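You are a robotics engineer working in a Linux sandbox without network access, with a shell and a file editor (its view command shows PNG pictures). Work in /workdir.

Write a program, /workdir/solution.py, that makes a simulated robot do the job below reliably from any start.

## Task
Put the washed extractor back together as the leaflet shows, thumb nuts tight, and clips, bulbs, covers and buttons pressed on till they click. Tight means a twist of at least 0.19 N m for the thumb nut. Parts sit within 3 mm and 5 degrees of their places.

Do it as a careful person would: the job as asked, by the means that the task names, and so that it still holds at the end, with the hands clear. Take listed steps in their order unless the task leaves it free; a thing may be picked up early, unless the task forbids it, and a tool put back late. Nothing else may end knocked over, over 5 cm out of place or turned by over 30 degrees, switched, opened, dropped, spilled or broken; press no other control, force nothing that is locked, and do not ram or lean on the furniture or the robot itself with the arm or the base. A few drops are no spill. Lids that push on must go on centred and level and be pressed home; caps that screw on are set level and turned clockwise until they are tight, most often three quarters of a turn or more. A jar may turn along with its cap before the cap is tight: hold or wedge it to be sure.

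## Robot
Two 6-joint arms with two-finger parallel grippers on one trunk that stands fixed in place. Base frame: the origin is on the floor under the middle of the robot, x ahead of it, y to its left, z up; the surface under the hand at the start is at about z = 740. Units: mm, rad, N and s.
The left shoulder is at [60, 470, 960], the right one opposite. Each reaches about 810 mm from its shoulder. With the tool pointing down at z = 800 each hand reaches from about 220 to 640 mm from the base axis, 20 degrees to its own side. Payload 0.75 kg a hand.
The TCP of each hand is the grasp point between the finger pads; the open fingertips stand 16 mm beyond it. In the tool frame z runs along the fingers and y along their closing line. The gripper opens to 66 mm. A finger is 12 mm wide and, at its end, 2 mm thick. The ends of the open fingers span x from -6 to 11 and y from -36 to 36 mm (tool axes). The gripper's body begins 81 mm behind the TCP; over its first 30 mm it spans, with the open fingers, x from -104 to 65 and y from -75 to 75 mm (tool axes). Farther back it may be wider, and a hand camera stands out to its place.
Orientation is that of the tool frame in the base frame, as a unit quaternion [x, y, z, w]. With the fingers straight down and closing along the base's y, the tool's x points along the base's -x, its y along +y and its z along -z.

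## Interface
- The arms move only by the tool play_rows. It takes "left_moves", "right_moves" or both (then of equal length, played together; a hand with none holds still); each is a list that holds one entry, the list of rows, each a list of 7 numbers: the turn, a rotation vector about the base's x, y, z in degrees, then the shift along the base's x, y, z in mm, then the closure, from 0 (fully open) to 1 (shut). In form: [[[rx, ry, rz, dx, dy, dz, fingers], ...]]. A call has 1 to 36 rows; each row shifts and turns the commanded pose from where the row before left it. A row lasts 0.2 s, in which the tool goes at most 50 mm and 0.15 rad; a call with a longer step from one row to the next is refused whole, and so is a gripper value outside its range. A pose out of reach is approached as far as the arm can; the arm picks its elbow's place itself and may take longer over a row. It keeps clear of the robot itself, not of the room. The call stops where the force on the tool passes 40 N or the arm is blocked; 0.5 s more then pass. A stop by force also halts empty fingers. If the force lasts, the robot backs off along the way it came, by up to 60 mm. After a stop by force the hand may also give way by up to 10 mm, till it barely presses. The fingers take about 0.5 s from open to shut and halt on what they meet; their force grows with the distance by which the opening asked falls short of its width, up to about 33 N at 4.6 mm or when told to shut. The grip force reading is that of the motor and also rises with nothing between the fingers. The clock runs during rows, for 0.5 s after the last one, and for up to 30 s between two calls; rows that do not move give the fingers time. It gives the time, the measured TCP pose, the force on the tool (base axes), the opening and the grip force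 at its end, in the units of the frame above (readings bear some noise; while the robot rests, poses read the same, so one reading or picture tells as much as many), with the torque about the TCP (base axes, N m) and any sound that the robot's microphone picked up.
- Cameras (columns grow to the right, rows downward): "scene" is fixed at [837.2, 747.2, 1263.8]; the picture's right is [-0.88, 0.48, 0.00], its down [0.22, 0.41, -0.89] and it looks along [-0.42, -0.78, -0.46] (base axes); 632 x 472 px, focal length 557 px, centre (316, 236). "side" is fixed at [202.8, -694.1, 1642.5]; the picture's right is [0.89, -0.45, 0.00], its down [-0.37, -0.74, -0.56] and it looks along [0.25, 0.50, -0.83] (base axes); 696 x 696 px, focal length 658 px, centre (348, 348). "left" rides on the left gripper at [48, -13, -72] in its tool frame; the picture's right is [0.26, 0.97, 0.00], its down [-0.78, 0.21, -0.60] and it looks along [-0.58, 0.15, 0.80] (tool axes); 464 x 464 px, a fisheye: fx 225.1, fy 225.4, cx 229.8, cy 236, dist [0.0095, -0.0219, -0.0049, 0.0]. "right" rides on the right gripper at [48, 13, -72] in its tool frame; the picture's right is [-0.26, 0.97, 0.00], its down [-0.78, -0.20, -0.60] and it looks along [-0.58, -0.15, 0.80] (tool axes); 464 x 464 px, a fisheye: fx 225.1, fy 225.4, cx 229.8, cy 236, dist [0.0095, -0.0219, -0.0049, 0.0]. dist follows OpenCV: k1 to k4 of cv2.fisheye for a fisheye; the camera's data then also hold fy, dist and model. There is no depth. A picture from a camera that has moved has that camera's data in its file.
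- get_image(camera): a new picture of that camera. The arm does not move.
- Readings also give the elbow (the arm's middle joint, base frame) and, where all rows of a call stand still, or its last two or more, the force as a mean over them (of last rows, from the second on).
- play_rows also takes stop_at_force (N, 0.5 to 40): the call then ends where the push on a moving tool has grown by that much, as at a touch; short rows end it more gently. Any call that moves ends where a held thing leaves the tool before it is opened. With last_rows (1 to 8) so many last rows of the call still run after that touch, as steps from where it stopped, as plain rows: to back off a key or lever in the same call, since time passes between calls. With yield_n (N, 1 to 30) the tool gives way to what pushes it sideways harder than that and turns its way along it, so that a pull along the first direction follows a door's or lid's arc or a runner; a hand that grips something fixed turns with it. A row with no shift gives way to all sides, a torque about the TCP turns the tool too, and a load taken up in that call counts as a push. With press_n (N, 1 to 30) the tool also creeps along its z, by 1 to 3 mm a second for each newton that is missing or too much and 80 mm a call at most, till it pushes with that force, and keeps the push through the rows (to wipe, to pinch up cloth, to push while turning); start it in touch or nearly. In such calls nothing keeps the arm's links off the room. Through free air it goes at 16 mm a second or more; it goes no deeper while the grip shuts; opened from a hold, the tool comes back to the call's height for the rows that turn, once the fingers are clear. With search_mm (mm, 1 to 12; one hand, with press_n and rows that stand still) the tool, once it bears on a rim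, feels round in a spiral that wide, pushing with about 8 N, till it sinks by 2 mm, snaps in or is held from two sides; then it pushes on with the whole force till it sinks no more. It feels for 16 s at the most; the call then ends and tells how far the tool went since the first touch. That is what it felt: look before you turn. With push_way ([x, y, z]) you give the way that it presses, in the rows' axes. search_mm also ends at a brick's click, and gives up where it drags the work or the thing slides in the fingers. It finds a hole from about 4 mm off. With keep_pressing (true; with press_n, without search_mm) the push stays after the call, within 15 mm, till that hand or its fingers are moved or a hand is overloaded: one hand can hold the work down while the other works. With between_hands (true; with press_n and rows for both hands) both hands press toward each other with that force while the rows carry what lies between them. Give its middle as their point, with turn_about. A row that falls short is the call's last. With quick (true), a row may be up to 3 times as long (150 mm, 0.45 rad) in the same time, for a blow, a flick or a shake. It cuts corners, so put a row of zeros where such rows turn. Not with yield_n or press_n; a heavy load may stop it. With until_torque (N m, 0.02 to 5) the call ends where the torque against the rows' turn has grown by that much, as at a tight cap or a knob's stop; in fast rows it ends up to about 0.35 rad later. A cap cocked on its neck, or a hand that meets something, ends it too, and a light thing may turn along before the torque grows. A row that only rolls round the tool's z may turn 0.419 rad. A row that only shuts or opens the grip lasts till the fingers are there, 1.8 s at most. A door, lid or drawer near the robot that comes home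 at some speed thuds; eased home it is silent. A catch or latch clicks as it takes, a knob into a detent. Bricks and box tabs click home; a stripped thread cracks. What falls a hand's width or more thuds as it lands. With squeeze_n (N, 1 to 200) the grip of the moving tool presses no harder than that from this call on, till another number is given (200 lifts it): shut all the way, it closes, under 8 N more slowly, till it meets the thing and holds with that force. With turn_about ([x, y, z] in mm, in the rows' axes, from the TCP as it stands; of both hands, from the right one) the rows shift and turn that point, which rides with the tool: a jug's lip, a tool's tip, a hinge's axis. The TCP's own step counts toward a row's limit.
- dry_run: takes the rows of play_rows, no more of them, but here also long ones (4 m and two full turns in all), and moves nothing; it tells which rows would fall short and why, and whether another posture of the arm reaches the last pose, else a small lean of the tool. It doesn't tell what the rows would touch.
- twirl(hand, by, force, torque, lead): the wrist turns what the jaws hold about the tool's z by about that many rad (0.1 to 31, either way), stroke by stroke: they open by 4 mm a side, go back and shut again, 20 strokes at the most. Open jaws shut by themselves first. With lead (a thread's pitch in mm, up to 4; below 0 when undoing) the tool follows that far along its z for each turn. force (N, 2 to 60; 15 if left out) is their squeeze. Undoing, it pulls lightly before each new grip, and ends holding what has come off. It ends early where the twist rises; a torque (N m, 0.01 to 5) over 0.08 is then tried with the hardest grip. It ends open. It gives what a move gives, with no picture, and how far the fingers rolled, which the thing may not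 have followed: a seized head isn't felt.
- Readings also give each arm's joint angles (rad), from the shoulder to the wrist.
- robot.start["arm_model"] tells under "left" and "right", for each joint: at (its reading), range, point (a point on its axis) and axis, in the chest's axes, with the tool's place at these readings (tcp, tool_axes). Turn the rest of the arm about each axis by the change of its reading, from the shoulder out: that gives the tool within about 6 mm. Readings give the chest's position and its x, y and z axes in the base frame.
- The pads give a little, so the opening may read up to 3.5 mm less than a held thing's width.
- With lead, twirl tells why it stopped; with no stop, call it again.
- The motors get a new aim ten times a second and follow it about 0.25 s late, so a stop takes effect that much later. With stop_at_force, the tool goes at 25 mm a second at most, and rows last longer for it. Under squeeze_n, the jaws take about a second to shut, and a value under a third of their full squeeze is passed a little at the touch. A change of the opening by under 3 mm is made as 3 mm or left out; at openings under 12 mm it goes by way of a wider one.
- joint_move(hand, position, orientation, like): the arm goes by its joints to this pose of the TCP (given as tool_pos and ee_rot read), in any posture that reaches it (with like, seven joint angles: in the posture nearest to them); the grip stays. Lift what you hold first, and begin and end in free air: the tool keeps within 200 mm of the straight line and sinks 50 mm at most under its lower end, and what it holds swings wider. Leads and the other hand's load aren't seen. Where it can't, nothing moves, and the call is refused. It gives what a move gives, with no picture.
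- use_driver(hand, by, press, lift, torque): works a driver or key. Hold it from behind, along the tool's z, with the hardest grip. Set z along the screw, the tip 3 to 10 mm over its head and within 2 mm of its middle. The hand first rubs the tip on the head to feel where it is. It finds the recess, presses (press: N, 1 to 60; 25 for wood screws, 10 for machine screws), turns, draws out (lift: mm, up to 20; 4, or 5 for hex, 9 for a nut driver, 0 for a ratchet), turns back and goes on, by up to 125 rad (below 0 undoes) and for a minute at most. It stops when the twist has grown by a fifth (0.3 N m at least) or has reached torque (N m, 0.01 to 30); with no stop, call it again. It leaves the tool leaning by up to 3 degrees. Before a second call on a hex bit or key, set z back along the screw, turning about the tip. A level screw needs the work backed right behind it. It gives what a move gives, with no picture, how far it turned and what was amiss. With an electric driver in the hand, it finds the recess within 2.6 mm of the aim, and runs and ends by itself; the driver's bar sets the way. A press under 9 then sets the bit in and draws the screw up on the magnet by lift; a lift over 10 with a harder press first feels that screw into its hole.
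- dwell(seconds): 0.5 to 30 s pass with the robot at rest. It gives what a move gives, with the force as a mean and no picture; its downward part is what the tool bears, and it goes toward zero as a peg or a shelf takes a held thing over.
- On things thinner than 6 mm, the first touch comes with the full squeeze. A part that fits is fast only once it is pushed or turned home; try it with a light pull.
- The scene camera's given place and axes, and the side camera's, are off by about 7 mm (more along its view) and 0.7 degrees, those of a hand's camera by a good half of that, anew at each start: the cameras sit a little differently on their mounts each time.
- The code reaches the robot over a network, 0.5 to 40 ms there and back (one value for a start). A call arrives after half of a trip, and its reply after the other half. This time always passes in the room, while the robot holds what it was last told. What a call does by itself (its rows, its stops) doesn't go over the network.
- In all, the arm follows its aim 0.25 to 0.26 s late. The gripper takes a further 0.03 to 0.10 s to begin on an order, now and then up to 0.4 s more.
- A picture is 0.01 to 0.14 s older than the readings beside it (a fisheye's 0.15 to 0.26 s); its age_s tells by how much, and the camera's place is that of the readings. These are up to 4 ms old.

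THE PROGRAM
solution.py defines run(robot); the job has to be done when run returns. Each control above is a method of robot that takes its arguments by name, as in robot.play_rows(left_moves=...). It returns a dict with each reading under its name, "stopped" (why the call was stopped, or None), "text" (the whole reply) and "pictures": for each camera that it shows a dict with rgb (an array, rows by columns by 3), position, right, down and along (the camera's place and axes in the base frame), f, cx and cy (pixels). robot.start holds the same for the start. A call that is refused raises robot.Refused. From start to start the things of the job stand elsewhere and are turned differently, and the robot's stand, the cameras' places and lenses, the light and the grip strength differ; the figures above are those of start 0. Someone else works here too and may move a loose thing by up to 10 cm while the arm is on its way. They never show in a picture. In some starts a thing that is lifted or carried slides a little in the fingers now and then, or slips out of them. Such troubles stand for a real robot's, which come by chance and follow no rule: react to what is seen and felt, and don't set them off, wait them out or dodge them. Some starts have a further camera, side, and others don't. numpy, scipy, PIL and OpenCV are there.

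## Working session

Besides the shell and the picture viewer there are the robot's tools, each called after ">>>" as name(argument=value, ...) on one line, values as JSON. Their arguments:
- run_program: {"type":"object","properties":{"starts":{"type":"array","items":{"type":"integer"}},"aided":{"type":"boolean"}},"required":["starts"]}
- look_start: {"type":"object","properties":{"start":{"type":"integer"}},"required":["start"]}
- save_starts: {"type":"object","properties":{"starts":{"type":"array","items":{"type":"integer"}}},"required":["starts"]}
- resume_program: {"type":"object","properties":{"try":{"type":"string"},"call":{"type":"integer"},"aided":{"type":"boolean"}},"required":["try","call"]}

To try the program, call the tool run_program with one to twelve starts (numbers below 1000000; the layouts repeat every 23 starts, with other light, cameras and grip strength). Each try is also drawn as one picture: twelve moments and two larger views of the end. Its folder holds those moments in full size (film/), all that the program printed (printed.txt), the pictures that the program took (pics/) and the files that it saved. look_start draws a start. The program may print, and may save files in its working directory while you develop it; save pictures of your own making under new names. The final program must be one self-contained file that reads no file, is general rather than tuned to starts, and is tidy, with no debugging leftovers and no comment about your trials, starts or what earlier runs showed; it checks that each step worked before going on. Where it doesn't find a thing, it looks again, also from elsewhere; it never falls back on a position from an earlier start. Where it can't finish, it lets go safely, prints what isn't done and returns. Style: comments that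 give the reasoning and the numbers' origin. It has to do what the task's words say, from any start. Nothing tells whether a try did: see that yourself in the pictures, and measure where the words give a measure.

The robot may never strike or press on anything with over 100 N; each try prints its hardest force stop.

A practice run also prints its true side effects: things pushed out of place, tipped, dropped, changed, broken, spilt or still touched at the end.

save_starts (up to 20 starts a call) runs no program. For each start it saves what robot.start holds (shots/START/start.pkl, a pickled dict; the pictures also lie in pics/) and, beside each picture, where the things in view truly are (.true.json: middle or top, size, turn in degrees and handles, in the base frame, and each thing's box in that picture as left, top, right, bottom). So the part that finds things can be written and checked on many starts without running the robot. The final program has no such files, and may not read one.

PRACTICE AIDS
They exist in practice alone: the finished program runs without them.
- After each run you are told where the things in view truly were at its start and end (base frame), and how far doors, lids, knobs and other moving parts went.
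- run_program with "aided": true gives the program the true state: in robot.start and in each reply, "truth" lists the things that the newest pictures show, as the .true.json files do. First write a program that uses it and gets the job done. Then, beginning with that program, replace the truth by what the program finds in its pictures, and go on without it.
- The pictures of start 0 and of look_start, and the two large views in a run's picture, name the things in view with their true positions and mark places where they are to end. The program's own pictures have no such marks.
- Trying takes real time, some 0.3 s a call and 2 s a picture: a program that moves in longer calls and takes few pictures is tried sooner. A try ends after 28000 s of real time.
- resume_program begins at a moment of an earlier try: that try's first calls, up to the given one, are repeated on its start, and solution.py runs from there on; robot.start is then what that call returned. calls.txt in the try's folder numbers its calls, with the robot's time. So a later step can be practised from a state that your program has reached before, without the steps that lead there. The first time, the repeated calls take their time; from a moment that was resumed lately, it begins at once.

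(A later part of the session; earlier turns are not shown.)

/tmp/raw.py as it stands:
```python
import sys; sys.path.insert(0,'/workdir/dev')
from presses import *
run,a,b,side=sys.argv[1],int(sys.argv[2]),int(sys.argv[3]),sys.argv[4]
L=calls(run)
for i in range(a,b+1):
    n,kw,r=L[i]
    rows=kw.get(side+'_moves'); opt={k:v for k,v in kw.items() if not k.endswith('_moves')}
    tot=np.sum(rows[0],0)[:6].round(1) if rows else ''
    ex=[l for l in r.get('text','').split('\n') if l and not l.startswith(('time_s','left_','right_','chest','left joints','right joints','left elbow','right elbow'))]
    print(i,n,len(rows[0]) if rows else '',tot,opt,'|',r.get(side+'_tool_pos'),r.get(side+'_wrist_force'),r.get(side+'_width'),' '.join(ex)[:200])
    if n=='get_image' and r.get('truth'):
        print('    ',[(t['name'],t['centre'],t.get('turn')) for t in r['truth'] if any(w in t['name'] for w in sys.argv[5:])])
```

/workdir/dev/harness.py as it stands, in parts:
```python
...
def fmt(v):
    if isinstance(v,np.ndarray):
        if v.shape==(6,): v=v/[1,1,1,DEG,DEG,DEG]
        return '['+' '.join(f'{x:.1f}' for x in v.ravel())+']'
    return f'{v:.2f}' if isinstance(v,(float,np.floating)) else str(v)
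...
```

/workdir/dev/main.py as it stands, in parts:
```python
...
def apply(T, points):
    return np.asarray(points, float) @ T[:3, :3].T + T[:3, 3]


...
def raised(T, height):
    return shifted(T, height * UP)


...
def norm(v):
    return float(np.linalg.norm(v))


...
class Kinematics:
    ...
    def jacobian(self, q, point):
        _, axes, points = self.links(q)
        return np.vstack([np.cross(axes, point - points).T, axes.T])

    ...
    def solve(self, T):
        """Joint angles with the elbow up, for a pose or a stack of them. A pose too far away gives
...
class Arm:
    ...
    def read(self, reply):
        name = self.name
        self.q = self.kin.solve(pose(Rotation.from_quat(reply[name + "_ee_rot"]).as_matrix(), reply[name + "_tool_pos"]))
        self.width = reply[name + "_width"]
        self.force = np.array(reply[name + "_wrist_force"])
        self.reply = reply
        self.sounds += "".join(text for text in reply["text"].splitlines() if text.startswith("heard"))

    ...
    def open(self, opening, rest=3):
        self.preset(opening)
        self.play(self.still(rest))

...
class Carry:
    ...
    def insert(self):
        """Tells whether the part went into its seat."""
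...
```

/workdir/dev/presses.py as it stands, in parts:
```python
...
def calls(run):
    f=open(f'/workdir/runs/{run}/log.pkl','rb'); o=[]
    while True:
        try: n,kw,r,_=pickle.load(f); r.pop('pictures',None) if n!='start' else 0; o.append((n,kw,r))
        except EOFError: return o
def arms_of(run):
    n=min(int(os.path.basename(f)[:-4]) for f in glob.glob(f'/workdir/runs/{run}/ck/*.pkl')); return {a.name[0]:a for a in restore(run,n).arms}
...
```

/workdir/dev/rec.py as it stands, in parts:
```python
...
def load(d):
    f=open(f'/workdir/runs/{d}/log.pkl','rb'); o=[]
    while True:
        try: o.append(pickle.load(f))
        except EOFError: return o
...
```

```bash
cd /workdir && python3 /tmp/raw.py 028_start168 1300 1335 right bulb cover | cut -c1-250; python3 /tmp/raw.py 028_start168 1300 1335 left bulb cover | cut -c1-250 | head -50
```

```text
1300 play_rows 3 [ 0.   0.4 -0.  -1.4  0.1 -9.6] {} | [421.3, -47.0, 833.4] [1.2, 0.9, 2.4] 41.6 stops so far: 1, the hardest at 40 N
1301 play_rows 2 [ 0.5 -0.4  0.4  1.   1.7  3.1] {} | [420.9, -47.7, 831.5] [-3.9, -2.7, 1.4] 41.6 stops so far: 1, the hardest at 40 N
1302 play_rows 2 [ 1.5 -1.1  0.   2.9  4.2 13.8] {} | [421.9, -44.8, 832.2] [1.5, 1.8, -3.1] 41.6 stops so far: 1, the hardest at 40 N
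1303 play_rows 2 [-0.7  0.4 -0.5 -0.4 -2.1 -2. ] {} | [421.0, -45.9, 833.6] [-2.8, -0.9, -1.2] 41.6 stops so far: 1, the hardest at 40 N
1304 play_rows 2 [-0.1 -0.1  0.1  0.4 -0.1 -2.1] {} | [421.4, -45.4, 833.8] [-1.3, -1.9, -0.4] 41.6 stops so far: 1, the hardest at 40 N
1305 play_rows 3 [ -1.    0.6  -0.1  -1.5  -2.8 -15.3] {} | [423.1, -45.6, 829.6] [-1.3, -1.7, 1.3] 41.6 stops so far: 1, the hardest at 40 N
1306 play_rows 3 [ 0.   0.4 -0.1 -1.4 -0.  -5.1] {} | [422.4, -45.5, 825.5] [-1.5, -2.5, 1.9] 41.6 stops so far: 1, the hardest at 40 N
1307 play_rows 5 [0. 0. 0. 0. 0. 0.] {'press_n': 8, 'push_way': [0, 0, -1], 'search_mm': 3} | [420.9, -43.9, 822.5] [3.0, -9.0, 10.2] 41.6 the right tool went since the first touch: [-1.9, 0.0, -0.3] stops so far: 1, the hardest at 40 N
1308 play_rows 5 [0. 0. 0. 0. 0. 0.] {'press_n': 1, 'push_way': [0, 0, -1]} | [420.6, -44.0, 822.9] [11.5, -0.5, 4.4] 41.6 stops so far: 1, the hardest at 40 N
1309 play_rows 11 [ -3.7   3.2  -0.1 -10.6 -12.2 -39. ] {} | [421.5, -44.1, 821.2] [10.4, -1.0, 27.1] 41.6 heard: snap stops so far: 1, the hardest at 40 N
1310 play_rows 2 [ 3.5 -3.1 -0.2 11.5 12.2 37.3] {} | [421.5, -44.3, 821.5] [11.5, -0.5, 5.4] 41.6 stops so far: 1, the hardest at 40 N
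1311 play_rows 3 [0. 0. 0. 0. 0. 0.] {} | [412.9, -40.8, 819.8] [6.7, -1.6, 3.3] 57.6 heard: pop stops so far: 1, the hardest at 40 N
1312 play_rows 3 [ 0.6 -0.5  0.1  0.4  0.6 42.3] {} | [387.7, -30.1, 842.1] [0.1, 0.7, -3.0] 56.8 heard: pop stops so far: 1, the hardest at 40 N
1313 dwell   {'seconds': 0.6} | [387.8, -29.8, 842.5] [0.9, -0.4, -3.6] 56.8 stops so far: 1, the hardest at 40 N
1314 get_image   {'camera': 'right'} | None None None 
     [('plug-in bulb', [423.0, -49.0, 808.0], None), ('lamp cover', [424.0, -37.0, 816.0], None), ('plug-in bulb', [413.0, -345.0, 807.0], None)]
1315 play_rows 6 [ -5.6   5.4   0.   34.7 -18.    1.2] {} | [421.3, -42.7, 858.6] [-4.9, -6.3, -0.1] 56.8 stops so far: 1, the hardest at 40 N
1316 dwell   {'seconds': 0.6} | [421.4, -42.7, 858.6] [-4.9, -4.8, -0.2] 56.8 stops so far: 1, the hardest at 40 N
1317 get_image   {'camera': 'right'} | None None None 
     [('plug-in bulb', [423.0, -50.0, 808.0], None), ('lamp cover', [425.0, -39.0, 814.0], None), ('plug-in bulb', [413.0, -345.0, 807.0], None)]
1318 play_rows 4 [ -0.4  -0.6   0.2   2.3  -0.8 -20.6] {} | [424.4, -41.4, 843.2] [0.5, 1.4, 3.1] 56.8 stops so far: 1, the hardest at 40 N
1319 play_rows 3 [ -0.6   0.2   0.   -0.7  -2.  -19.9] {} | [423.5, -43.8, 822.5] [-0.8, -0.7, 2.0] 56.8 stops so far: 1, the hardest at 40 N
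1320 play_rows 4 [0. 0. 0. 0. 0. 0.] {'squeeze_n': 30} | [423.8, -44.8, 820.8] [-0.7, -0.7, 2.5] 41.6 stops so far: 1, the hardest at 40 N
1321 play_rows 11 [ -2.8   2.5   0.1  -8.3  -8.9 -30.9] {} | [423.4, -45.3, 819.4] [-2.0, -1.0, 22.3] 41.2 stops so far: 1, the hardest at 40 N
1322 play_rows 11 [ -1.    1.2  -0.   -3.4  -4.  -11.9] {} | [423.3, -45.2, 819.1] [-6.8, -6.9, 28.1] 41.2 stops so far: 1, the hardest at 40 N
1323 play_rows 3 [ 4.3 -3.4 -0.1 12.  14.1 48.3] {} | [423.1, -45.4, 819.4] [3.3, 5.7, 1.1] 41.2 stops so far: 1, the hardest at 40 N
1324 play_rows 5 [0. 0. 0. 0. 0. 0.] {'press_n': 8, 'push_way': [0, 0, -1], 'search_mm': 3} | [419.0, -48.9, 815.3] [7.5, 11.0, 8.6] 40.6 the right tool went since the first touch: [-4.2, -3.3, -4.3] stops so far: 1, the hardest at 40 N
1325 play_rows 5 [0. 0. 0. 0. 0. 0.] {'press_n': 1, 'push_way': [0, 0, -1]} | [418.7, -49.0, 815.5] [8.6, 11.7, 3.9] 40.6 stops so far: 1, the hardest at 40 N
1326 play_rows 11 [ -5.3   4.5   0.  -15.6 -18.5 -56.8] {} | [418.8, -48.3, 813.2] [-0.4, 2.0, 34.7] 40.6 heard: snap stops so far: 1, the hardest at 40 N
1327 play_rows 3 [ 5.2 -4.4 -0.  15.8 19.2 54.5] {} | [418.7, -48.5, 813.7] [-0.2, 1.9, 0.0] 40.6 stops so far: 1, the hardest at 40 N
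1328 play_rows 3 [0. 0. 0. 0. 0. 0.] {} | [417.6, -56.6, 809.5] [0.6, 1.3, 1.7] 56.6 stops so far: 1, the hardest at 40 N
1329 play_rows 3 [ 0.6 -0.5 -0.   0.4  0.4 42.1] {} | [414.5, -61.2, 833.3] [0.8, -0.7, -4.3] 56.6 stops so far: 1, the hardest at 40 N
1330 dwell   {'seconds': 0.6} | [414.7, -61.1, 833.8] [0.0, -0.2, -3.1] 56.6 stops so far: 1, the hardest at 40 N
1331 get_image   {'camera': 'right'} | None None None 
     [('plug-in bulb', [423.0, -50.0, 808.0], None), ('lamp cover', [423.0, -50.0, 810.0], None), ('plug-in bulb', [413.0, -345.0, 807.0], None)]
1332 play_rows 21 [   0.4   -0.3  -48.3  -24.3 -444.4  141.9] {} | [395.9, -499.1, 992.2] [6.2, 0.2, 1.2] 56.6 stops so far: 1, the hardest at 40 N
1333 play_rows   {} | [395.5, -499.1, 992.0] [6.4, -0.4, 0.3] 56.6 stops so far: 1, the hardest at 40 N
1334 dwell   {'seconds': 0.6} | [395.4, -499.2, 992.0] [4.7, 0.0, 0.8] 56.6 stops so far: 1, the hardest at 40 N
1335 get_image   {'camera': 'left'} | None None None 
     [('plug-in bulb', [423.0, -50.0, 808.0], None), ('lamp cover', [423.0, -50.0, 810.0], None), ('plug-in bulb', [413.0, -345.0, 807.0], None)]
1300 play_rows   {} | [397.8, 502.4, 996.2] [-0.7, -0.8, -0.6] 30.4 stops so far: 1, the hardest at 40 N
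1301 play_rows   {} | [397.8, 502.4, 996.2] [-0.5, -0.9, 0.5] 30.4 stops so far: 1, the hardest at 40 N
1302 play_rows   {} | [397.8, 502.4, 996.2] [0.6, -0.7, 0.4] 30.4 stops so far: 1, the hardest at 40 N
1303 play_rows   {} | [397.8, 502.4, 996.2] [0.5, -0.7, 1.2] 30.4 stops so far: 1, the hardest at 40 N
1304 play_rows   {} | [397.8, 502.4, 996.2] [-0.1, 0.6, -0.8] 30.4 stops so far: 1, the hardest at 40 N
1305 play_rows   {} | [397.8, 502.4, 996.2] [-0.8, 0.4, -0.2] 30.4 stops so far: 1, the hardest at 40 N
1306 play_rows   {} | [397.8, 502.4, 996.3] [0.6, 0.4, -0.1] 30.4 stops so far: 1, the hardest at 40 N
1307 play_rows   {'press_n': 8, 'push_way': [0, 0, -1], 'search_mm': 3} | [397.8, 502.3, 996.3] [0.5, 1.1, 0.2] 30.4 the right tool went since the first touch: [-1.9, 0.0, -0.3] stops so far: 1, the hardest at 40 N
1308 play_rows   {'press_n': 1, 'push_way': [0, 0, -1]} | [397.8, 502.3, 996.3] [-0.3, -0.2, 0.0] 30.4 stops so far: 1, the hardest at 40 N
1309 play_rows   {} | [397.8, 502.3, 996.3] [0.2, 0.3, 0.8] 30.4 heard: snap stops so far: 1, the hardest at 40 N
1310 play_rows   {} | [397.8, 502.3, 996.3] [0.5, 0.1, 0.6] 30.4 stops so far: 1, the hardest at 40 N
1311 play_rows   {} | [397.8, 502.3, 996.3] [-0.8, 0.0, 0.2] 30.4 heard: pop stops so far: 1, the hardest at 40 N
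1312 play_rows   {} | [397.8, 502.4, 996.3] [0.3, -0.3, -0.4] 30.4 heard: pop stops so far: 1, the hardest at 40 N
1313 dwell   {'seconds': 0.6} | [397.8, 502.3, 996.3] [-0.4, -0.3, 0.2] 30.4 stops so far: 1, the hardest at 40 N
1314 get_image   {'camera': 'right'} | None None None 
     [('plug-in bulb', [423.0, -49.0, 808.0], None), ('lamp cover', [424.0, -37.0, 816.0], None), ('plug-in bulb', [413.0, -345.0, 807.0], None)]
1315 play_rows   {} | [397.8, 502.3, 996.3] [-0.1, 0.2, 1.0] 30.4 stops so far: 1, the hardest at 40 N
1316 dwell   {'seconds': 0.6} | [397.8, 502.3, 996.3] [0.5, -1.1, 0.0] 30.4 stops so far: 1, the hardest at 40 N
1317 get_image   {'camera': 'right'} | None None None 
     [('plug-in bulb', [423.0, -50.0, 808.0], None), ('lamp cover', [425.0, -39.0, 814.0], None), ('plug-in bulb', [413.0, -345.0, 807.0], None)]
1318 play_rows   {} | [397.8, 502.3, 996.3] [-0.1, -0.8, -0.2] 30.4 stops so far: 1, the hardest at 40 N
1319 play_rows   {} | [397.8, 502.3, 996.3] [-0.3, -0.1, -0.1] 30.4 stops so far: 1, the hardest at 40 N
1320 play_rows   {'squeeze_n': 30} | [397.8, 502.3, 996.3] [0.8, 0.8, 0.7] 30.4 stops so far: 1, the hardest at 40 N
1321 play_rows   {} | [397.8, 502.3, 996.3] [-0.5, -0.1, 0.1] 30.4 stops so far: 1, the hardest at 40 N
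1322 play_rows   {} | [397.8, 502.3, 996.3] [0.4, 0.1, -0.1] 30.4 stops so far: 1, the hardest at 40 N
1323 play_rows   {} | [397.8, 502.3, 996.3] [0.0, 0.0, 1.2] 30.4 stops so far: 1, the hardest at 40 N
1324 play_rows   {'press_n': 8, 'push_way': [0, 0, -1], 'search_mm': 3} | [397.8, 502.3, 996.3] [-0.1, 0.4, 0.6] 30.4 the right tool went since the first touch: [-4.2, -3.3, -4.3] stops so far: 1, the hardest at 40 N
1325 play_rows   {'press_n': 1, 'push_way': [0, 0, -1]} | [397.8, 502.3, 996.3] [0.1, 0.9, 1.2] 30.4 stops so far: 1, the hardest at 40 N
1326 play_rows   {} | [397.8, 502.3, 996.3] [-0.7, -0.2, 0.1] 30.4 heard: snap stops so far: 1, the hardest at 40 N
1327 play_rows   {} | [397.8, 502.3, 996.3] [0.1, 0.1, -0.4] 30.4 stops so far: 1, the hardest at 40 N
1328 play_rows   {} | [397.8, 502.3, 996.3] [0.1, -0.2, 0.3] 30.4 stops so far: 1, the hardest at 40 N
1329 play_rows   {} | [397.8, 502.3, 996.3] [0.0, -0.4, -1.3] 30.4 stops so far: 1, the hardest at 40 N
1330 dwell   {'seconds': 0.6} | [397.8, 502.3, 996.3] [-0.2, 0.2, -0.7] 30.4 stops so far: 1, the hardest at 40 N
1331 get_image   {'camera': 'right'} | None None None 
     [('plug-in bulb', [423.0, -50.0, 808.0], None), ('lamp cover', [423.0, -50.0, 810.0], None), ('plug-in bulb', [413.0, -345.0, 807.0], None)]
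1332 play_rows   {} | [397.8, 502.3, 996.3] [0.4, 0.1, 0.5] 30.4 stops so far: 1, the hardest at 40 N
1333 play_rows 11 [  -2.3   -1.    29.7  132.3 -181.  -141.4] {} | [529.3, 322.1, 856.0] [-0.3, 0.1, 2.2] 46.4 stops so far: 1, the hardest at 40 N
1334 dwell   {'seconds': 0.6} | [529.3, 322.1, 855.7] [-0.5, 0.7, 2.3] 46.4 stops so far: 1, the hardest at 40 N
1335 get_image   {'camera': 'left'} | None None None 
     [('plug-in bulb', [423.0, -50.0, 808.0], None), ('lamp cover', [423.0, -50.0, 810.0], None), ('plug-in bulb', [413.0, -345.0, 807.0], None)]
```

```bash
cd /workdir && grep -c "heard: .*pop" runs/02[48]_*/notes.txt | tr '\n' ' '; echo; grep -H "heard: .*pop" runs/02[248]_*/notes.txt | sed 's/runs.//; s/.notes.txt//' | tr '\n' ';'; echo; sed -n 1,200p src/10_geometry.py | grep -n "def \|class " | tr '\n' ' '; grep -n "def jacobian" -A8 src/10_geometry.py
```

```text
runs/024_start138/notes.txt:0 runs/024_start139/notes.txt:0 runs/024_start140/notes.txt:0 runs/024_start146/notes.txt:0 runs/024_start147/notes.txt:0 runs/024_start148/notes.txt:0 runs/024_start150/notes.txt:0 runs/024_start154/notes.txt:0 runs/024_start155/notes.txt:0 runs/024_start157/notes.txt:1 runs/024_start158/notes.txt:0 runs/024_start160/notes.txt:0 runs/028_start164/notes.txt:0 runs/028_start165/notes.txt:0 runs/028_start166/notes.txt:0 runs/028_start167/notes.txt:0 runs/028_start168/notes.txt:2 runs/028_start169/notes.txt:2 runs/028_start172/notes.txt:0 runs/028_start174/notes.txt:0 runs/028_start175/notes.txt:0 runs/028_start176/notes.txt:0 runs/028_start179/notes.txt:0 runs/028_start182/notes.txt:0 
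024_start157:1208 t1846    > heard: pop;028_start168:1311 t1936    > heard: pop;028_start168:1312 t1937    > heard: pop;028_start169:1543 t2416    > heard: pop, pop;028_start169:1627 t2568    > heard: pop;
19:def rot_x(a): 24:def rot_y(a): 29:def rot_z(a): 34:def to_rotvec(R): 38:def from_rotvec(v): 42:def pose(R=None, p=(0, 0, 0)): 50:def inverse(T): 54:def apply(T, points): 58:def shifted(T, d): 62:def raised(T, height): 66:def turned(T, R, about): 71:def small(x): 76:def gap(A, B): 82:def norm(v): 86:def coincide(A, B, within=6.0): 91:def wrap(a, period=2 * np.pi): 95:def yaw_of(T): 99:def lean_of(T): 103:def tool_axes(heading, tilt): 108:def toward(heading): 112:def heading_of(T): 116:class Kinematics: 119:    def __init__(self, model, chest): 131:    def links(self, q): 144:    def forward(self, q): 147:    def jacobian(self, q, point): 151:    def wrist(self, T): 154:    def bearing(self, p): 157:    def solve(self, T): 170:    def reach_left(self, T): 176:    def spare(self, T): 182:    def straight(self, A, B, step=25.0): 188:    def swing(self, A, B): 147:    def jacobian(self, q, point):
148-        _, axes, points = self.links(q)
149-        return np.vstack([np.cross(axes, point - points).T, axes.T])
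150-
151-    def wrist(self, T):
152-        return T[..., :3, 3] - T[..., :3, 2] * self.hand - self.shoulder
153-
154-    def bearing(self, p):
155-        return np.arctan2(p[1] - self.shoulder[1], p[0] - self.shoulder[0])
```

```bash
cd /workdir && cat > /tmp/rel.py <<'EOF'
import sys; sys.path.insert(0,'/workdir/dev')
from presses import *
rows=[]
for pre in sys.argv[1:]:
  for run in sorted(glob.glob(f'/workdir/runs/{pre}_*')):
    run=os.path.basename(run); L=calls(run); A=arms_of(run)
    kinds={}; cur=''
    for l in open(f'/workdir/runs/{run}/notes.txt'):
        if ' MOVE ' in l: kinds[int(l.split()[0])]=l.split('MOVE ')[1].split(' at=')[0]+('' if 'to=seat' in l else '*')
    for i in range(2,len(L)-2):
        if i-1 in kinds: cur=kinds[i-1]
        n,kw,r=L[i]
        if n!='play_rows': continue
        side='left' if 'left_moves' in kw else 'right'
        R=np.array(kw[side+'_moves'][0])
        n2,kw2,r2=L[i+1]
        if len(R)==3 and not R[:,:6].any() and 'squeeze_n' not in kw and 'press_n' not in kw and n2=='play_rows' and side+'_moves' in kw2:
            j=i-1
            while L[j][0]=='get_image': j-=1
            a=A[side[0]]; a.read(L[j][2]); T0=a.pose; q0=a.q; w=np.r_[L[j][2][side+'_wrist_force'],1000*np.array(L[j][2][side+'_wrist_torque'])]
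            J=a.kin.jacobian(q0+a.offsets,T0[:3,3]); 
            a.read(r); T1=a.pose; a.read(r2); T2=a.pose; q2=a.q
            goal=a.kin.solve(raised(T1,35))-a.offsets
            q1=a.kin.solve(T1)-a.offsets
            act=(q2-goal)+(q1-q0)
            rows.append((run,i,cur,w,J,act,apply(T2,PAD)-apply(T1,PAD),apply(T1,PAD)-apply(T0,PAD),'pop' in r['text']+r2['text']))
pickle.dump(rows,open('/tmp/rel.pkl','wb'))
EOF
python3 /tmp/rel.py 024 028 && cat > /tmp/rel2.py <<'EOF'
import sys; sys.path.insert(0,'/workdir/dev')
from presses import *
rows=pickle.load(open('/tmp/rel.pkl','rb')); print(len(rows))
tau=np.array([-r[4].T@r[3] for r in rows]); act=np.array([r[5] for r in rows])
for j in range(6):
    k=np.polyfit(tau[:,j]/STIFFNESS[j],act[:,j],1); res=act[:,j]-np.polyval(k,tau[:,j]/STIFFNESS[j])
    print(j,'slope %.2f off %.2f deg'%(k[0],k[1]/DEG),'sd act %.2f res %.2f'%(act[:,j].std()/DEG,res.std()/DEG),'sd tau %.2f'%(tau[:,j].std()/1000), 'mean tau %.2f'%(tau[:,j].mean()/1000))
rise=np.array([r[6][2] for r in rows]); side=np.array([norm((r[6]+r[7])[:2]) for r in rows])
print('rise pct',np.percentile(rise,[0,1,5,25,50,75,100]).round(1)); print('side',np.percentile(side,[25,50,75,90,95,99,100]).round(1))
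for i in np.argsort(-side)[:16]: r=rows[i]; print(r[0][:3],r[0][9:],r[1],r[2],'F',fmt(r[3][:3]),'open',fmt(r[7]),'rise',fmt(r[6]),'pred',fmt(r[4][:3]@(-r[4].T@r[3]/STIFFNESS)),r[8])
print()
for i in np.argsort(rise)[:10]: r=rows[i]; print(r[0][:3],r[0][9:],r[1],r[2],'F',fmt(r[3][:3]),'open',fmt(r[7]),'rise',fmt(r[6]),'pred',fmt(r[4][:3]@(-r[4].T@r[3]/STIFFNESS)),r[8])
EOF
python3 /tmp/rel2.py
```

```text
743
0 slope 0.90 off 0.05 deg sd act 0.73 res 0.32 sd tau 1.13 mean tau -0.05
1 slope 0.19 off 0.37 deg sd act 0.36 res 0.34 sd tau 2.09 mean tau 1.55
2 slope 0.58 off 0.38 deg sd act 0.69 res 0.66 sd tau 1.76 mean tau 0.35
3 slope 0.70 off 0.02 deg sd act 0.33 res 0.21 sd tau 0.35 mean tau -0.01
4 slope 0.70 off 0.05 deg sd act 0.61 res 0.50 sd tau 1.19 mean tau -0.36
5 slope 2.44 off -0.00 deg sd act 0.27 res 0.25 sd tau 0.07 mean tau -0.00
rise pct [ 9.  17.8 22.6 27.9 30.1 32.1 50.4]
side [ 1.8  3.1  4.7  8.  13.2 50.9 70.8]
028 167 469 thumb nut F [18.6 2.6 2.0] open [-14.9 0.3 -5.1] rise [-50.3 27.4 22.3] pred [-54.6 29.3 -15.2] False
028 172 160 thumb nut F [-11.7 -7.8 -1.5] open [5.5 7.3 -0.3] rise [30.1 53.3 22.5] pred [43.8 44.6 4.1] False
028 174 511 thumb nut F [-10.4 -7.2 0.9] open [3.6 9.0 -1.1] rise [32.0 47.0 21.0] pred [37.7 38.8 -1.0] False
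028 174 869 thumb nut F [-4.0 -12.2 1.3] open [2.5 10.9 -2.4] rise [25.5 47.9 18.3] pred [33.5 46.9 -8.4] False
024 155 823 thumb nut F [8.1 -9.8 1.2] open [-46.8 44.3 -6.2] rise [-4.4 -5.1 21.6] pred [-35.1 42.5 -4.3] False
028 168 577 thumb nut F [1.2 -14.0 2.8] open [-26.4 39.1 -4.6] rise [-12.7 11.1 21.1] pred [-26.0 52.0 -3.4] False
028 164 167 thumb nut F [17.1 2.4 2.3] open [-13.5 -0.0 -5.0] rise [-34.2 23.6 20.4] pred [-37.1 22.6 -16.3] False
024 140 219 thumb nut F [2.2 -9.3 1.4] open [-6.3 5.9 -0.5] rise [-31.5 28.7 25.2] pred [-28.5 34.8 -0.2] False
024 146 536 thumb nut F [-5.9 -8.1 -0.1] open [3.3 10.1 -2.0] rise [24.3 32.1 20.4] pred [31.0 29.9 -3.0] False
028 179 203 thumb nut F [16.8 2.6 2.5] open [-11.4 1.8 -3.1] rise [-30.1 20.0 20.3] pred [-33.6 20.8 -16.4] False
024 150 510 thumb nut F [-8.8 1.5 2.1] open [6.1 -5.4 -0.0] rise [20.2 -22.8 22.6] pred [28.4 -24.5 -2.2] False
024 157 191 thumb nut F [5.6 -5.0 1.1] open [-6.4 5.5 -0.2] rise [-23.5 17.5 23.6] pred [-19.5 22.4 -3.8] False
028 168 1311 lamp cover F [11.5 -0.5 5.4] open [-8.7 3.4 -1.6] rise [-25.6 10.4 22.6] pred [-32.9 16.3 -14.0] True
024 157 1208 lamp cover F [8.9 -2.3 2.1] open [-10.6 1.1 -0.8] rise [-23.1 6.1 23.5] pred [-30.4 13.1 -5.5] True
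028 169 155 thumb nut F [14.1 5.6 2.5] open [-11.7 -0.6 -4.3] rise [-21.4 9.2 24.3] pred [-29.7 11.4 -15.2] False
028 169 533 thumb nut F [-0.5 -10.0 1.8] open [2.3 11.2 -5.9] rise [10.3 20.5 20.4] pred [18.6 24.6 -8.8] False

024 154 542 thumb nut F [-5.3 3.2 1.2] open [3.8 -7.0 -3.3] rise [-6.7 -9.9 9.0] pred [22.0 -20.4 -3.3] False
028 169 949 grease filter F [-5.7 -7.6 4.1] open [-1.1 -0.9 -1.9] rise [-6.1 -5.4 10.5] pred [-5.7 8.5 -3.1] False
028 175 173 thumb nut F [5.7 -5.1 1.3] open [-7.7 2.9 -2.8] rise [-13.5 -5.0 12.1] pred [-22.9 23.0 -4.3] False
028 166 701 thumb nut F [-10.5 6.0 2.5] open [3.6 -7.8 -1.1] rise [-7.1 -6.6 12.5] pred [33.0 -43.1 -2.3] False
024 140 851 thumb nut F [17.0 15.1 3.8] open [-4.6 -4.5 -7.4] rise [-5.1 -8.2 15.5] pred [-6.5 -15.2 -29.2] False
024 146 1160 bulb F [14.5 9.7 4.0] open [-5.9 -3.7 -4.2] rise [-10.1 -6.6 16.3] pred [-11.1 -10.0 -22.5] False
028 169 1542 lamp cover F [8.0 -1.8 3.8] open [-7.2 3.9 -3.9] rise [-18.7 9.6 17.2] pred [-20.8 19.1 -13.2] True
024 139 667 thumb nut F [4.5 2.1 1.8] open [0.2 0.1 0.2] rise [-11.7 -1.9 17.5] pred [-9.6 3.1 -10.2] False
028 174 869 thumb nut F [-4.0 -12.2 1.3] open [2.5 10.9 -2.4] rise [25.5 47.9 18.3] pred [33.5 46.9 -8.4] False
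028 165 734 thumb nut F [-3.5 1.2 2.1] open [0.7 5.0 -4.1] rise [-4.3 4.5 19.1] pred [4.4 6.2 -3.9] False
```

```bash
cd /workdir && grep -n "sounds\|thud\|^import\|^from" src/*.py dev/harness.py dev/fake*.py | cut -c1-170; cat dev/inject.py; sed -n 1,200p dev/harness.py; grep -n "def grip_in_place" -A22 src/72_planner.py; grep -n "def relayed" -A32 src/72_planner.py; grep -n "def coincide" -A4 src/10_geometry.py
```

```text
src/10_geometry.py:1:import copy
src/10_geometry.py:2:import dataclasses
src/10_geometry.py:3:import functools
src/10_geometry.py:4:import itertools
src/10_geometry.py:6:import cv2
src/10_geometry.py:7:import numpy as np
src/10_geometry.py:8:from scipy.optimize import least_squares
src/10_geometry.py:9:from scipy.spatial.transform import Rotation
src/40_arm.py:31:        self.closure, self.sounds = 0.0, ""
src/40_arm.py:46:        self.sounds += "".join(text for text in reply["text"].splitlines() if text.startswith("heard"))
src/80_carry.py:222:        arm.sounds, deepest = "", seat.rest + self.move.place.lift
src/80_carry.py:242:        return self.arm.sounds.rfind("snap") > self.arm.sounds.rfind("pop")
src/90_job.py:217:        carry.arm.sounds = ""
dev/harness.py:2:import os; os.environ['OPENBLAS_NUM_THREADS']='1'
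dev/harness.py:3:import sys,pickle,glob,time,traceback,itertools; sys.path.insert(0,'/workdir/dev')
dev/harness.py:4:import main
dev/harness.py:5:from main import *
dev/harness.py:6:from rec import Rec
dev/fake.py:2:import sys; sys.path.insert(0,'/workdir/dev')
dev/fake.py:3:from harness import *
dev/fake.py:4:import harness, types
dev/fake.py:5:from plan import scene_of
dev/fake.py:34:def press(s,force): s.sounds+='heard: snap'
"""dev only: lets go of some parts in mid-carry, to exercise the recovery"""
from harness import *
def inject(robot,share=0.2):
    rng=np.random.default_rng(int(abs(robot.start['left_tool_pos'][0]*1000+robot.start['right_tool_pos'][1]*77))); go=Job.go; done=set()
    def go2(job,arm,goal,load=NO_LOAD,skip=None):
        if skip is None or skip.kind in done or rng.random()>share: return go(job,arm,goal,load,skip)
        done.add(skip.kind)
        path=route(arm,arm.within_reach(goal,0),np.vstack([hand_cloud(30)[0],load]),job.scene.obstacles(skip)); k=int(rng.integers(1,min(len(path),30)+1)); play=arm.play; w=arm.width
        def play2(rows,**kw):
            rows=[list(r) for r in rows[:k+3]]
            for r in rows[k:]: r[6]=max(0,1-(w+14)/66)
            return play(rows+[[0]*6+[max(0,1-(w+14)/66)]]*2,**kw)
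        arm.play=play2; arm.follow(path[:30]); del arm.play
        arm.slack=np.zeros(6); arm.play(arm.still(5)); job.robot.get_image(camera=arm.name)
        name=skip.kind.name.split()[0 if 'filter' in skip.kind.name else -1]
        log('DROP',skip.kind.name,k,len(path),arm.pose[:3,3].round(),[(t['centre'],t.get('tilt')) for t in job.robot.truth or [] if name in t['name']])
    Job.go=go2
"""dev only: notes, overlays, checkpoints"""
import os; os.environ['OPENBLAS_NUM_THREADS']='1'
import sys,pickle,glob,time,traceback,itertools; sys.path.insert(0,'/workdir/dev')
import main
from main import *
from rec import Rec
cv2.setNumThreads(1); np.set_printoptions(precision=1,suppress=True,linewidth=220)
S=dict(robot=None,f=None,n=0,base=0)
def fmt(v):
    if isinstance(v,np.ndarray):
        if v.shape==(6,): v=v/[1,1,1,DEG,DEG,DEG]
        return '['+' '.join(f'{x:.1f}' for x in v.ravel())+']'
    return f'{v:.2f}' if isinstance(v,(float,np.floating)) else str(v)
def log(*a):
    if not S['f']: S['f']=open('notes.txt','w')
    r=S['robot']; print(f"{r.n+S['base']} t{r.t:.0f}",*a,file=S['f'],flush=True)
def note(arm,picture,tag,part=None,body_pose=None,**kw):
    if 'truth' in kw:
        T=kw.pop('truth'); r=S['robot']
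        if r.truth is not None:
            if picture is None: r.get_image(camera=arm.name)
            c=[t for t in r.truth if norm(np.array(t['centre'][:2])-T[:2,3])<14 and (not part or part[0].name.split()[-1] in t['name']) and (part or 'nut' in t['name'])]
            kw['true']=' '.join(f"{t['centre']} y{t.get('yaw')} t{t.get('tilt')}".replace('.0','').replace(', ',',') for t in c)
    log(arm.name[0] if arm else '-',tag,part[0].name if part else '',' '.join(f'{k}={fmt(v)}' for k,v in kw.items()))
    if picture is not None:
        im=cv2.resize(picture.raw[...,::-1],None,fx=2,fy=2,interpolation=cv2.INTER_CUBIC)
        def dots(P,col):
            if len(P):
                for u in picture.pixels(P[:,:3]): cv2.circle(im,tuple(((u+.5)*2-.5).round().astype(int)),1,col,-1)
        if part and part[1] is not None:
            for E,t in part[0].edges(picture)(part[1]): dots(apply(part[1],E[:,:3]),(0,0,255))
        if body_pose is not None:
            P=apply(body_pose,TOP_EDGES[:,:3]); dots(P[picture.sees(P)],(0,200,0))
        os.makedirs('o',exist_ok=True); cv2.imwrite(f"o/{S['robot'].n+S['base']:04d}_{tag}.jpg",im)
main.note=note; main.print=lambda *a:None
class Rec2(Rec):
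    def __getattr__(s,name):
        call=Rec.__getattr__(s,name)
        def c(**kw):
            r=call(**kw)
            if name!='get_image':
                ex=[l for l in r['text'].split('\n') if l.strip() and not l.startswith(('time_s','left_','right_','chest','left joints','right joints','stops so far'))]
                if ex: log('   >',' | '.join(ex).replace('; the commanded pose is now the measured one','').replace(' tool went since the first touch','')[:300])
            return r
        return c
def wrap_robot(robot):
    S['robot']=Rec2(robot); return S['robot']
KINDS={k.name:k for k in COUNTS}
class P(pickle.Pickler):
    def persistent_id(s,o):
        if isinstance(o,Kind): return ('kind',o.name)
        if isinstance(o,Rec): return ('robot',)
        if isinstance(o,Seat): return ('seat',[x for st in STEPS for x in st].index(o))
class U(pickle.Unpickler):
    def persistent_load(s,i): return KINDS[i[1]] if i[0]=='kind' else S['robot'] if i[0]=='robot' else [x for st in STEPS for x in st][i[1]]
def save(job,tag):
    n=S['robot'].n+S['base']; os.makedirs('ck',exist_ok=True)
    with open(f'ck/{n}.pkl','wb') as f: P(f).dump(job)
    log('== checkpoint',tag)
def restore(run,n):
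    S['base']=n; return U(open(f'/workdir/runs/{run}/ck/{n}.pkl','rb')).load()
def full(robot,job=None):
    """the whole job, going on after a step that fails"""
    if job is None:
        robot=wrap_robot(robot); job=Job(robot); job.look_round(); sc=job.scene
        log('survey',len(sc.loose),sc.body[:2,3].round(),[(p.kind.name,p.pose[:2,3].round().tolist(),round(float(p.merit),2)) for p in sc.loose if p.merit<.6],[k.name for k in sc.missing()])
    sc=job.scene; bad=[]
    for seats in job.to_do:
        if not seats: continue
        save(job,seats[0].kind.name)
        try: job.fill(seats)
        except Exception as e:
            log('FAILED',e if isinstance(e,GiveUp) else traceback.format_exc()); bad.append(str(e)[:60])
            for a in job.arms:
                if a.closure==1: a.open(min(66,a.width+12)); a.line(raised(a.pose,35))
            for s in seats:
                P=[p for p in sc.loose if p.kind is s.kind]
                if P: sc.loose.remove(min(P,key=lambda p:norm(p.pose[:3,3]-(sc.body@s.at(0))[:3,3])))
                sc.fitted.append(Sighting(s.kind,s.at(s.depth),1))
            seats.clear()
    save(job,'end')
    try: job.tidy_up()
    except Exception as e: log('FAILED',traceback.format_exc()); bad.append('back')
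    job.stand_clear(job.arms); log('END',bad); print('END',bad)
209:def grip_in_place(scene, arms, kind, seat, shift=None):
210-    """The easiest grip on a part in its seat, as a move that goes nowhere; or None. If the body is
211-    to be slid by it, it has to serve all along the way."""
212-    moves, T = [], scene.body @ seat.at(seat.depth)
213-    for arm in arms:
214-        options = Options(arm, kind, T, scene.obstacles(None, [(kind, T)]))
215-        for grip in (grip for some in options.by_key.values() for grip in some if shift is not None):
216-            way = shift / norm(shift)
217-            lever = abs(np.cross(T[:3, 3] - arm.kin.shoulder, way)[2])  # the waist stalls at 20 N on about 500 mm
218-            sideways = norm(np.cross(grip.tool[:3, 1], way))  # friction alone then holds the knob
219-            grip.cost = max(grip.cost, *strain(arm, np.array(lane(grip.tool, shift)))) + 1.5 * max(0, lever - 450) + 50 * sideways ** 2
220-        options.rank()
221-        grip = options.easiest()
222-        moves += [Move(arm, grip, grip, T, seat)] if cost_of(grip) < np.inf else []
223-    return cheapest(moves)
224-
225-
226-def lane(T, shift):
227-    """The poses of a thing as it is slid along."""
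228-    return [shifted(T, share * shift) for share in np.linspace(0, 1, int(norm(shift) / 15) + 2)[1:]]
229-
230-
231-def in_lane(parts, body, shift):
143:    def relayed(self, avoid=()):
144-        """The move to the best resting place, which keeps clear of some things to avoid; or None.
145-        One more move has to bring the part home, unless it is stood up, put out of the way or
146-        brought within easier reach."""
147-        best, lies = None, is_lying(self.part.pose)
148-        can_stand = not lies or any(picks.best(key) for picks in self.picks.values() for key in STEEP if key in picks.bound)
149-        for upright in [True] * can_stand + [False] * lies:
150-            served = 0
151-            for T in itertools.islice(self.resting_places(upright, avoid), 200):
152-                there = self.options_at(T)
153-                onward = self.onward(T, there, lies or avoid)
154-                first = onward < np.inf and self.match(self.picks, there, T)
155-                if first:
156-                    first.cost += onward + self.DETOUR
157-                    best, served = cheapest([best, first]), served + 1
158-                    if served > 15:
159-                        break
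160-        return best
161-
162-
163-def share_out(scene, arms, seats):
164-    """The ways to share like parts out among their seats, each a list of plans; the cheapest first."""
165-    parts = [part for part in scene.loose if part.kind is seats[0].kind]
166-    plans, count = {(part, seat): Planner(scene, arms, part, seat) for part in parts for seat in seats}, min(len(parts), len(seats))
167-    shares = [sorted((plans[pair] for pair in zip(some, order)), key=lambda plan: plan.estimate)
168-              for some in itertools.permutations(parts, count) for order in itertools.combinations(seats, count)]
169-    return sorted(shares, key=lambda share: (any(plan.seat is plan.part.misfit for plan in share), sum(min(plan.estimate, 999) for plan in share)))
170-
171-
172-def choose(scene, arms, seats):
173-    """The part and the move to go on with, or None."""
174-    def toll(share):
175-        first, second = share
86:def coincide(A, B, within=6.0):
87-    """Whether two poses are within so many mm of each other; a degree counts as one."""
88-    return norm(gap(A, B) / [1, 1, 1, DEG, DEG, DEG]) < within
89-
90-
```

```bash
cd /workdir && cat src/65_scene.py; cat tools/fakeall.sh; ls dev
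```

```text
# ----------------------------------------------------------------------------------------------
# What stands where
# ----------------------------------------------------------------------------------------------

LEAFLET = [Box(40, 200, 0, 308, x=40)]  # leaning back by 26 degrees, with its prop behind it
TRAY = Box(173, 118, 0, 14, corner=10)
TRAY_HOLLOW = Box(170, 115, 0, 99, corner=7)
STAND = [Cylinder(14, 0, 9)]  # each tray has one, fixed near the rim that faces the body
HOLES = ([Cylinder(54.4, -36, 99, *FAN), Box(31.8, 18.9, -18, 99, *POCKET)]
         + [Box(half, 57, depth, 99, *well) for well in WELLS for half, depth in ((36, -33), (42, -7))])
FITTINGS = ([Cylinder(3, 0, 14, *p) for p in STUDS] + [Cylinder(3, 0, 11, *p) for p in (*PEGS, *DISCS.values())]
            + [Cylinder(r, 0, h, *p) for p in SOCKETS for r, h in ((10.5, 9), (17.5, 4))])


def find_leaflet(pictures, body):
    """Its foot is a light line against its own shadow, some way behind the body."""
    x, y, yaw = (a.reshape(-1, 1, 1) for a in np.meshgrid(np.arange(150, 330, 4), np.arange(-80, 81, 40), np.arange(-24, 25, 2) * DEG))
    back = np.concatenate([np.cos(yaw), np.sin(yaw), 0 * yaw], 2)
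    foot = np.concatenate([body[0, 3] + x, body[1, 3] + y, TABLE + 0 * x], 2)
    P = (foot + np.linspace(-195, 195, 14)[:, None] * np.cross(UP, back)).reshape(-1, 3)
    step, total, count = 4 * np.repeat(back[:, 0], 14, 0), np.zeros(len(P)), np.zeros(len(P))
    for picture in pictures:
        if norm(picture.pose[:2, 3] - body[:2, 3]) < 250:
            pale, shown = np.log(picture.pale() + 15), picture.sees(P, [(BODY, body)])
            behind, before = (picture.sample(pale, picture.pixels(P + s * step)) for s in (1, -1))
            total, count = total + shown * np.clip(behind - before, -0.2, 0.2), count + shown
    best = (total / (count + 1)).reshape(-1, 14).sum(1).argmax()
    return pose(rot_z(yaw[best, 0, 0]) @ rot_y(26 * DEG), foot[best, 0])


def fit_tray(pictures, guess, things):
    """The mean of its poses in the pictures taken over it, each weighed by what it tells."""
    information, pull = np.eye(6), np.zeros(6)
    for picture in pictures:
        if norm(picture.pose[:2, 3] - guess[:2, 3]) < 250:
            E = outline([TRAY], [], apply(inverse(guess), picture.pose[:3, 3]))
            edges = [(E[picture.unhidden(apply(guess, E[:, :3]), things)], TEAL)]
            fit = Fit(picture, guess, lambda T: edges, (12, 8, 5, 3, 2), guess, [10, 10, 1.5, 0.3 * DEG, 0.3 * DEG, 3 * DEG])
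            if fit.support > 0.6:
                information, pull = information + fit.information, pull + fit.information @ gap(guess, fit.pose)
    return guess @ small(np.linalg.solve(information, pull) * [1, 1, 0, 0, 0, 1])


class Ground:
    """The table seen from above, each spot from the picture that shows it best: the trays, the
    small stands on them, and where it is flat."""
    STEP = 4.0

    def __init__(self, pictures, things):
        self.grid = level_grid((180, -760), (860, 760), TABLE + TRAY_FLOOR, self.STEP)
        P = self.grid.reshape(-1, 3)
        blur, colour = np.full(len(P), np.inf), np.zeros((len(P), 3), np.float32)
        for picture in pictures:
            d = picture.pose[:3, 3] - P
            own = (d * d).sum(1) / d[:, 2]
            better = np.flatnonzero(own < blur)
            better = better[picture.sees(P[better], things)]
            blur[better], colour[better] = own[better], picture.sample(picture.raw, picture.pixels(P[better])) / picture.cast
        red, green, blue = cv2.split(cv2.blur(colour.reshape(self.grid.shape), (2, 2)) + 1)
        teal = (green > 1.11 * red) & (np.abs(blue / green - 1.03) < 0.1) & (green > 60)
        grey = (np.abs(red / green - 1) < 0.06) & (np.abs(blue / green - 1) < 0.09) & (green > 60)
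        self.trays = []
        for border in cv2.findContours(cv2.morphologyEx(teal.astype(np.uint8), cv2.MORPH_OPEN, np.ones((2, 2))), cv2.RETR_EXTERNAL, cv2.CHAIN_APPROX_SIMPLE)[0]:
            middle, size, turn = cv2.minAreaRect(border)
            if np.all(np.abs(np.sort(size)[::-1] * self.STEP / 2 - TRAY.half) < 30):
                guess = pose(rot_z((turn + 90 * (size[0] < size[1])) * DEG), [*(P[0, :2] + np.array(middle) * self.STEP), TABLE])
                self.trays.append(fit_tray(pictures, guess, things))
        corners = np.vstack([apply(T, TRAY.rim(0)[:, :3]) for T in self.trays] or [P])
        covered = (grey | teal)[np.abs(self.grid[:, 0, 1]) < 450].mean(0) > 0.5
        # The room's floor can be grey too, but the trays stand at most 35 mm from the table's edge.
        self.front = max(self.grid[0, np.argmax(covered), 0], corners[:, 0].min() - 35)
        on_table = (P[:, 0] > self.front + 10) & (P[:, 1] > corners[:, 1].min()) & (P[:, 1] < corners[:, 1].max())
        floor = np.where(grey.ravel() & on_table, TABLE, np.nan)
        for T in self.trays:
            off = TRAY.beside(apply(inverse(T), P))
            floor[off < 8] = np.nan
            floor[off < -8] = TABLE + TRAY_FLOOR
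        self.floor = floor.reshape(teal.shape)
        self.stands = [apply(T, (-49 * np.sign(T[0, 0]), -88 * np.sign(T[0, 0] * T[1, 3]), TRAY_FLOOR)) for T in self.trays]

    def floor_at(self, P):
        column, row = np.round((P[:, :2] - self.grid[0, 0, :2]) / self.STEP).astype(int).T
        return self.floor[row.clip(0, self.floor.shape[0] - 1), column.clip(0, self.floor.shape[1] - 1)]


def look_at_all(picture, kinds, things):
    """Sightings in the middle of a picture, their merits lowered where they are far or seen aslant."""
    eye, ray = picture.pose[:3, 3], picture.pose[:3, :3] @ picture.ray((232, 140))
    sightings = detect(picture, kinds, eye + ray * (TABLE - eye[2]) / min(ray[2], -0.6), 260, things)
    for sighting in sightings:
        d = eye - sighting.middle
        sighting.merit *= min(1, 300 / norm(d)) * min(1, 1.2 * d[2] / norm(d))
    return sightings


def overlap(a, b):
    """Whether two sightings claim the same room."""
    big, little = sorted((a, b), key=lambda s: -s.kind.radius)
    inner = apply(inverse(big.pose), little.middle[None])
    return distance(big.kind.solids[:1], inner * [1, 1, 0] + big.kind.solids[0].high * UP)[0] < 0.6 * little.kind.radius


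def pool(sightings, wanted, known=()):
    """The likeliest parts, so many of each kind. A sighting gains by others that agree with it."""
    def worth(sighting):
        same = sorted((s.merit for s in sightings if s.kind is sighting.kind and norm(s.middle - sighting.middle) < 7), reverse=True)
        return sighting.merit + 0.15 * sum(same[:3]) + 0.15 * (sighting.kind.radius > 40)

    found = []
    for sighting in sorted((s for s in sightings if s.merit > 0.4), key=worth, reverse=True):
        if sum(s.kind is sighting.kind for s in found) < wanted.get(sighting.kind, 0) and not any(overlap(sighting, s) for s in (*found, *known)):
            found.append(sighting)
    return found


cd /workdir; (python3 dev/fake.py 0 1 2 3 4 5 6 7 8 9 10 11 > /tmp/fa.txt 2>&1 &  python3 dev/fake.py 12 13 14 15 16 17 18 19 20 21 22 > /tmp/fb.txt 2>&1; wait); cat /tmp/fa.txt /tmp/fb.txt | paste - - - | sed -E 's/[ \t]+/ /g; s/short 0//g; s/END \[\] sim [0-9]+//'
__pycache__
ba_body.py
cal.pkl
calib.py
det.py
dims.py
dropexp.py
drops.py
ds.py
ev_det.py
ev_find.py
ev_held.py
exp_009.py
exp_cover.py
extract.py
fake.py
guards.py
harness.py
held.py
hyst.py
inject.py
joints.py
jt.py
kin.py
main.py
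main014.py
maps.py
mont_.py
notes.py
nuts.py
old_80_job.py.txt
parts_data.py
piv.py
plan.py
presses.py
rec.py
replay_survey.py
resurvey.py
sect.py
solution_full.py
sv.py
sv2.py
touch.py
vis.py
why.py
```

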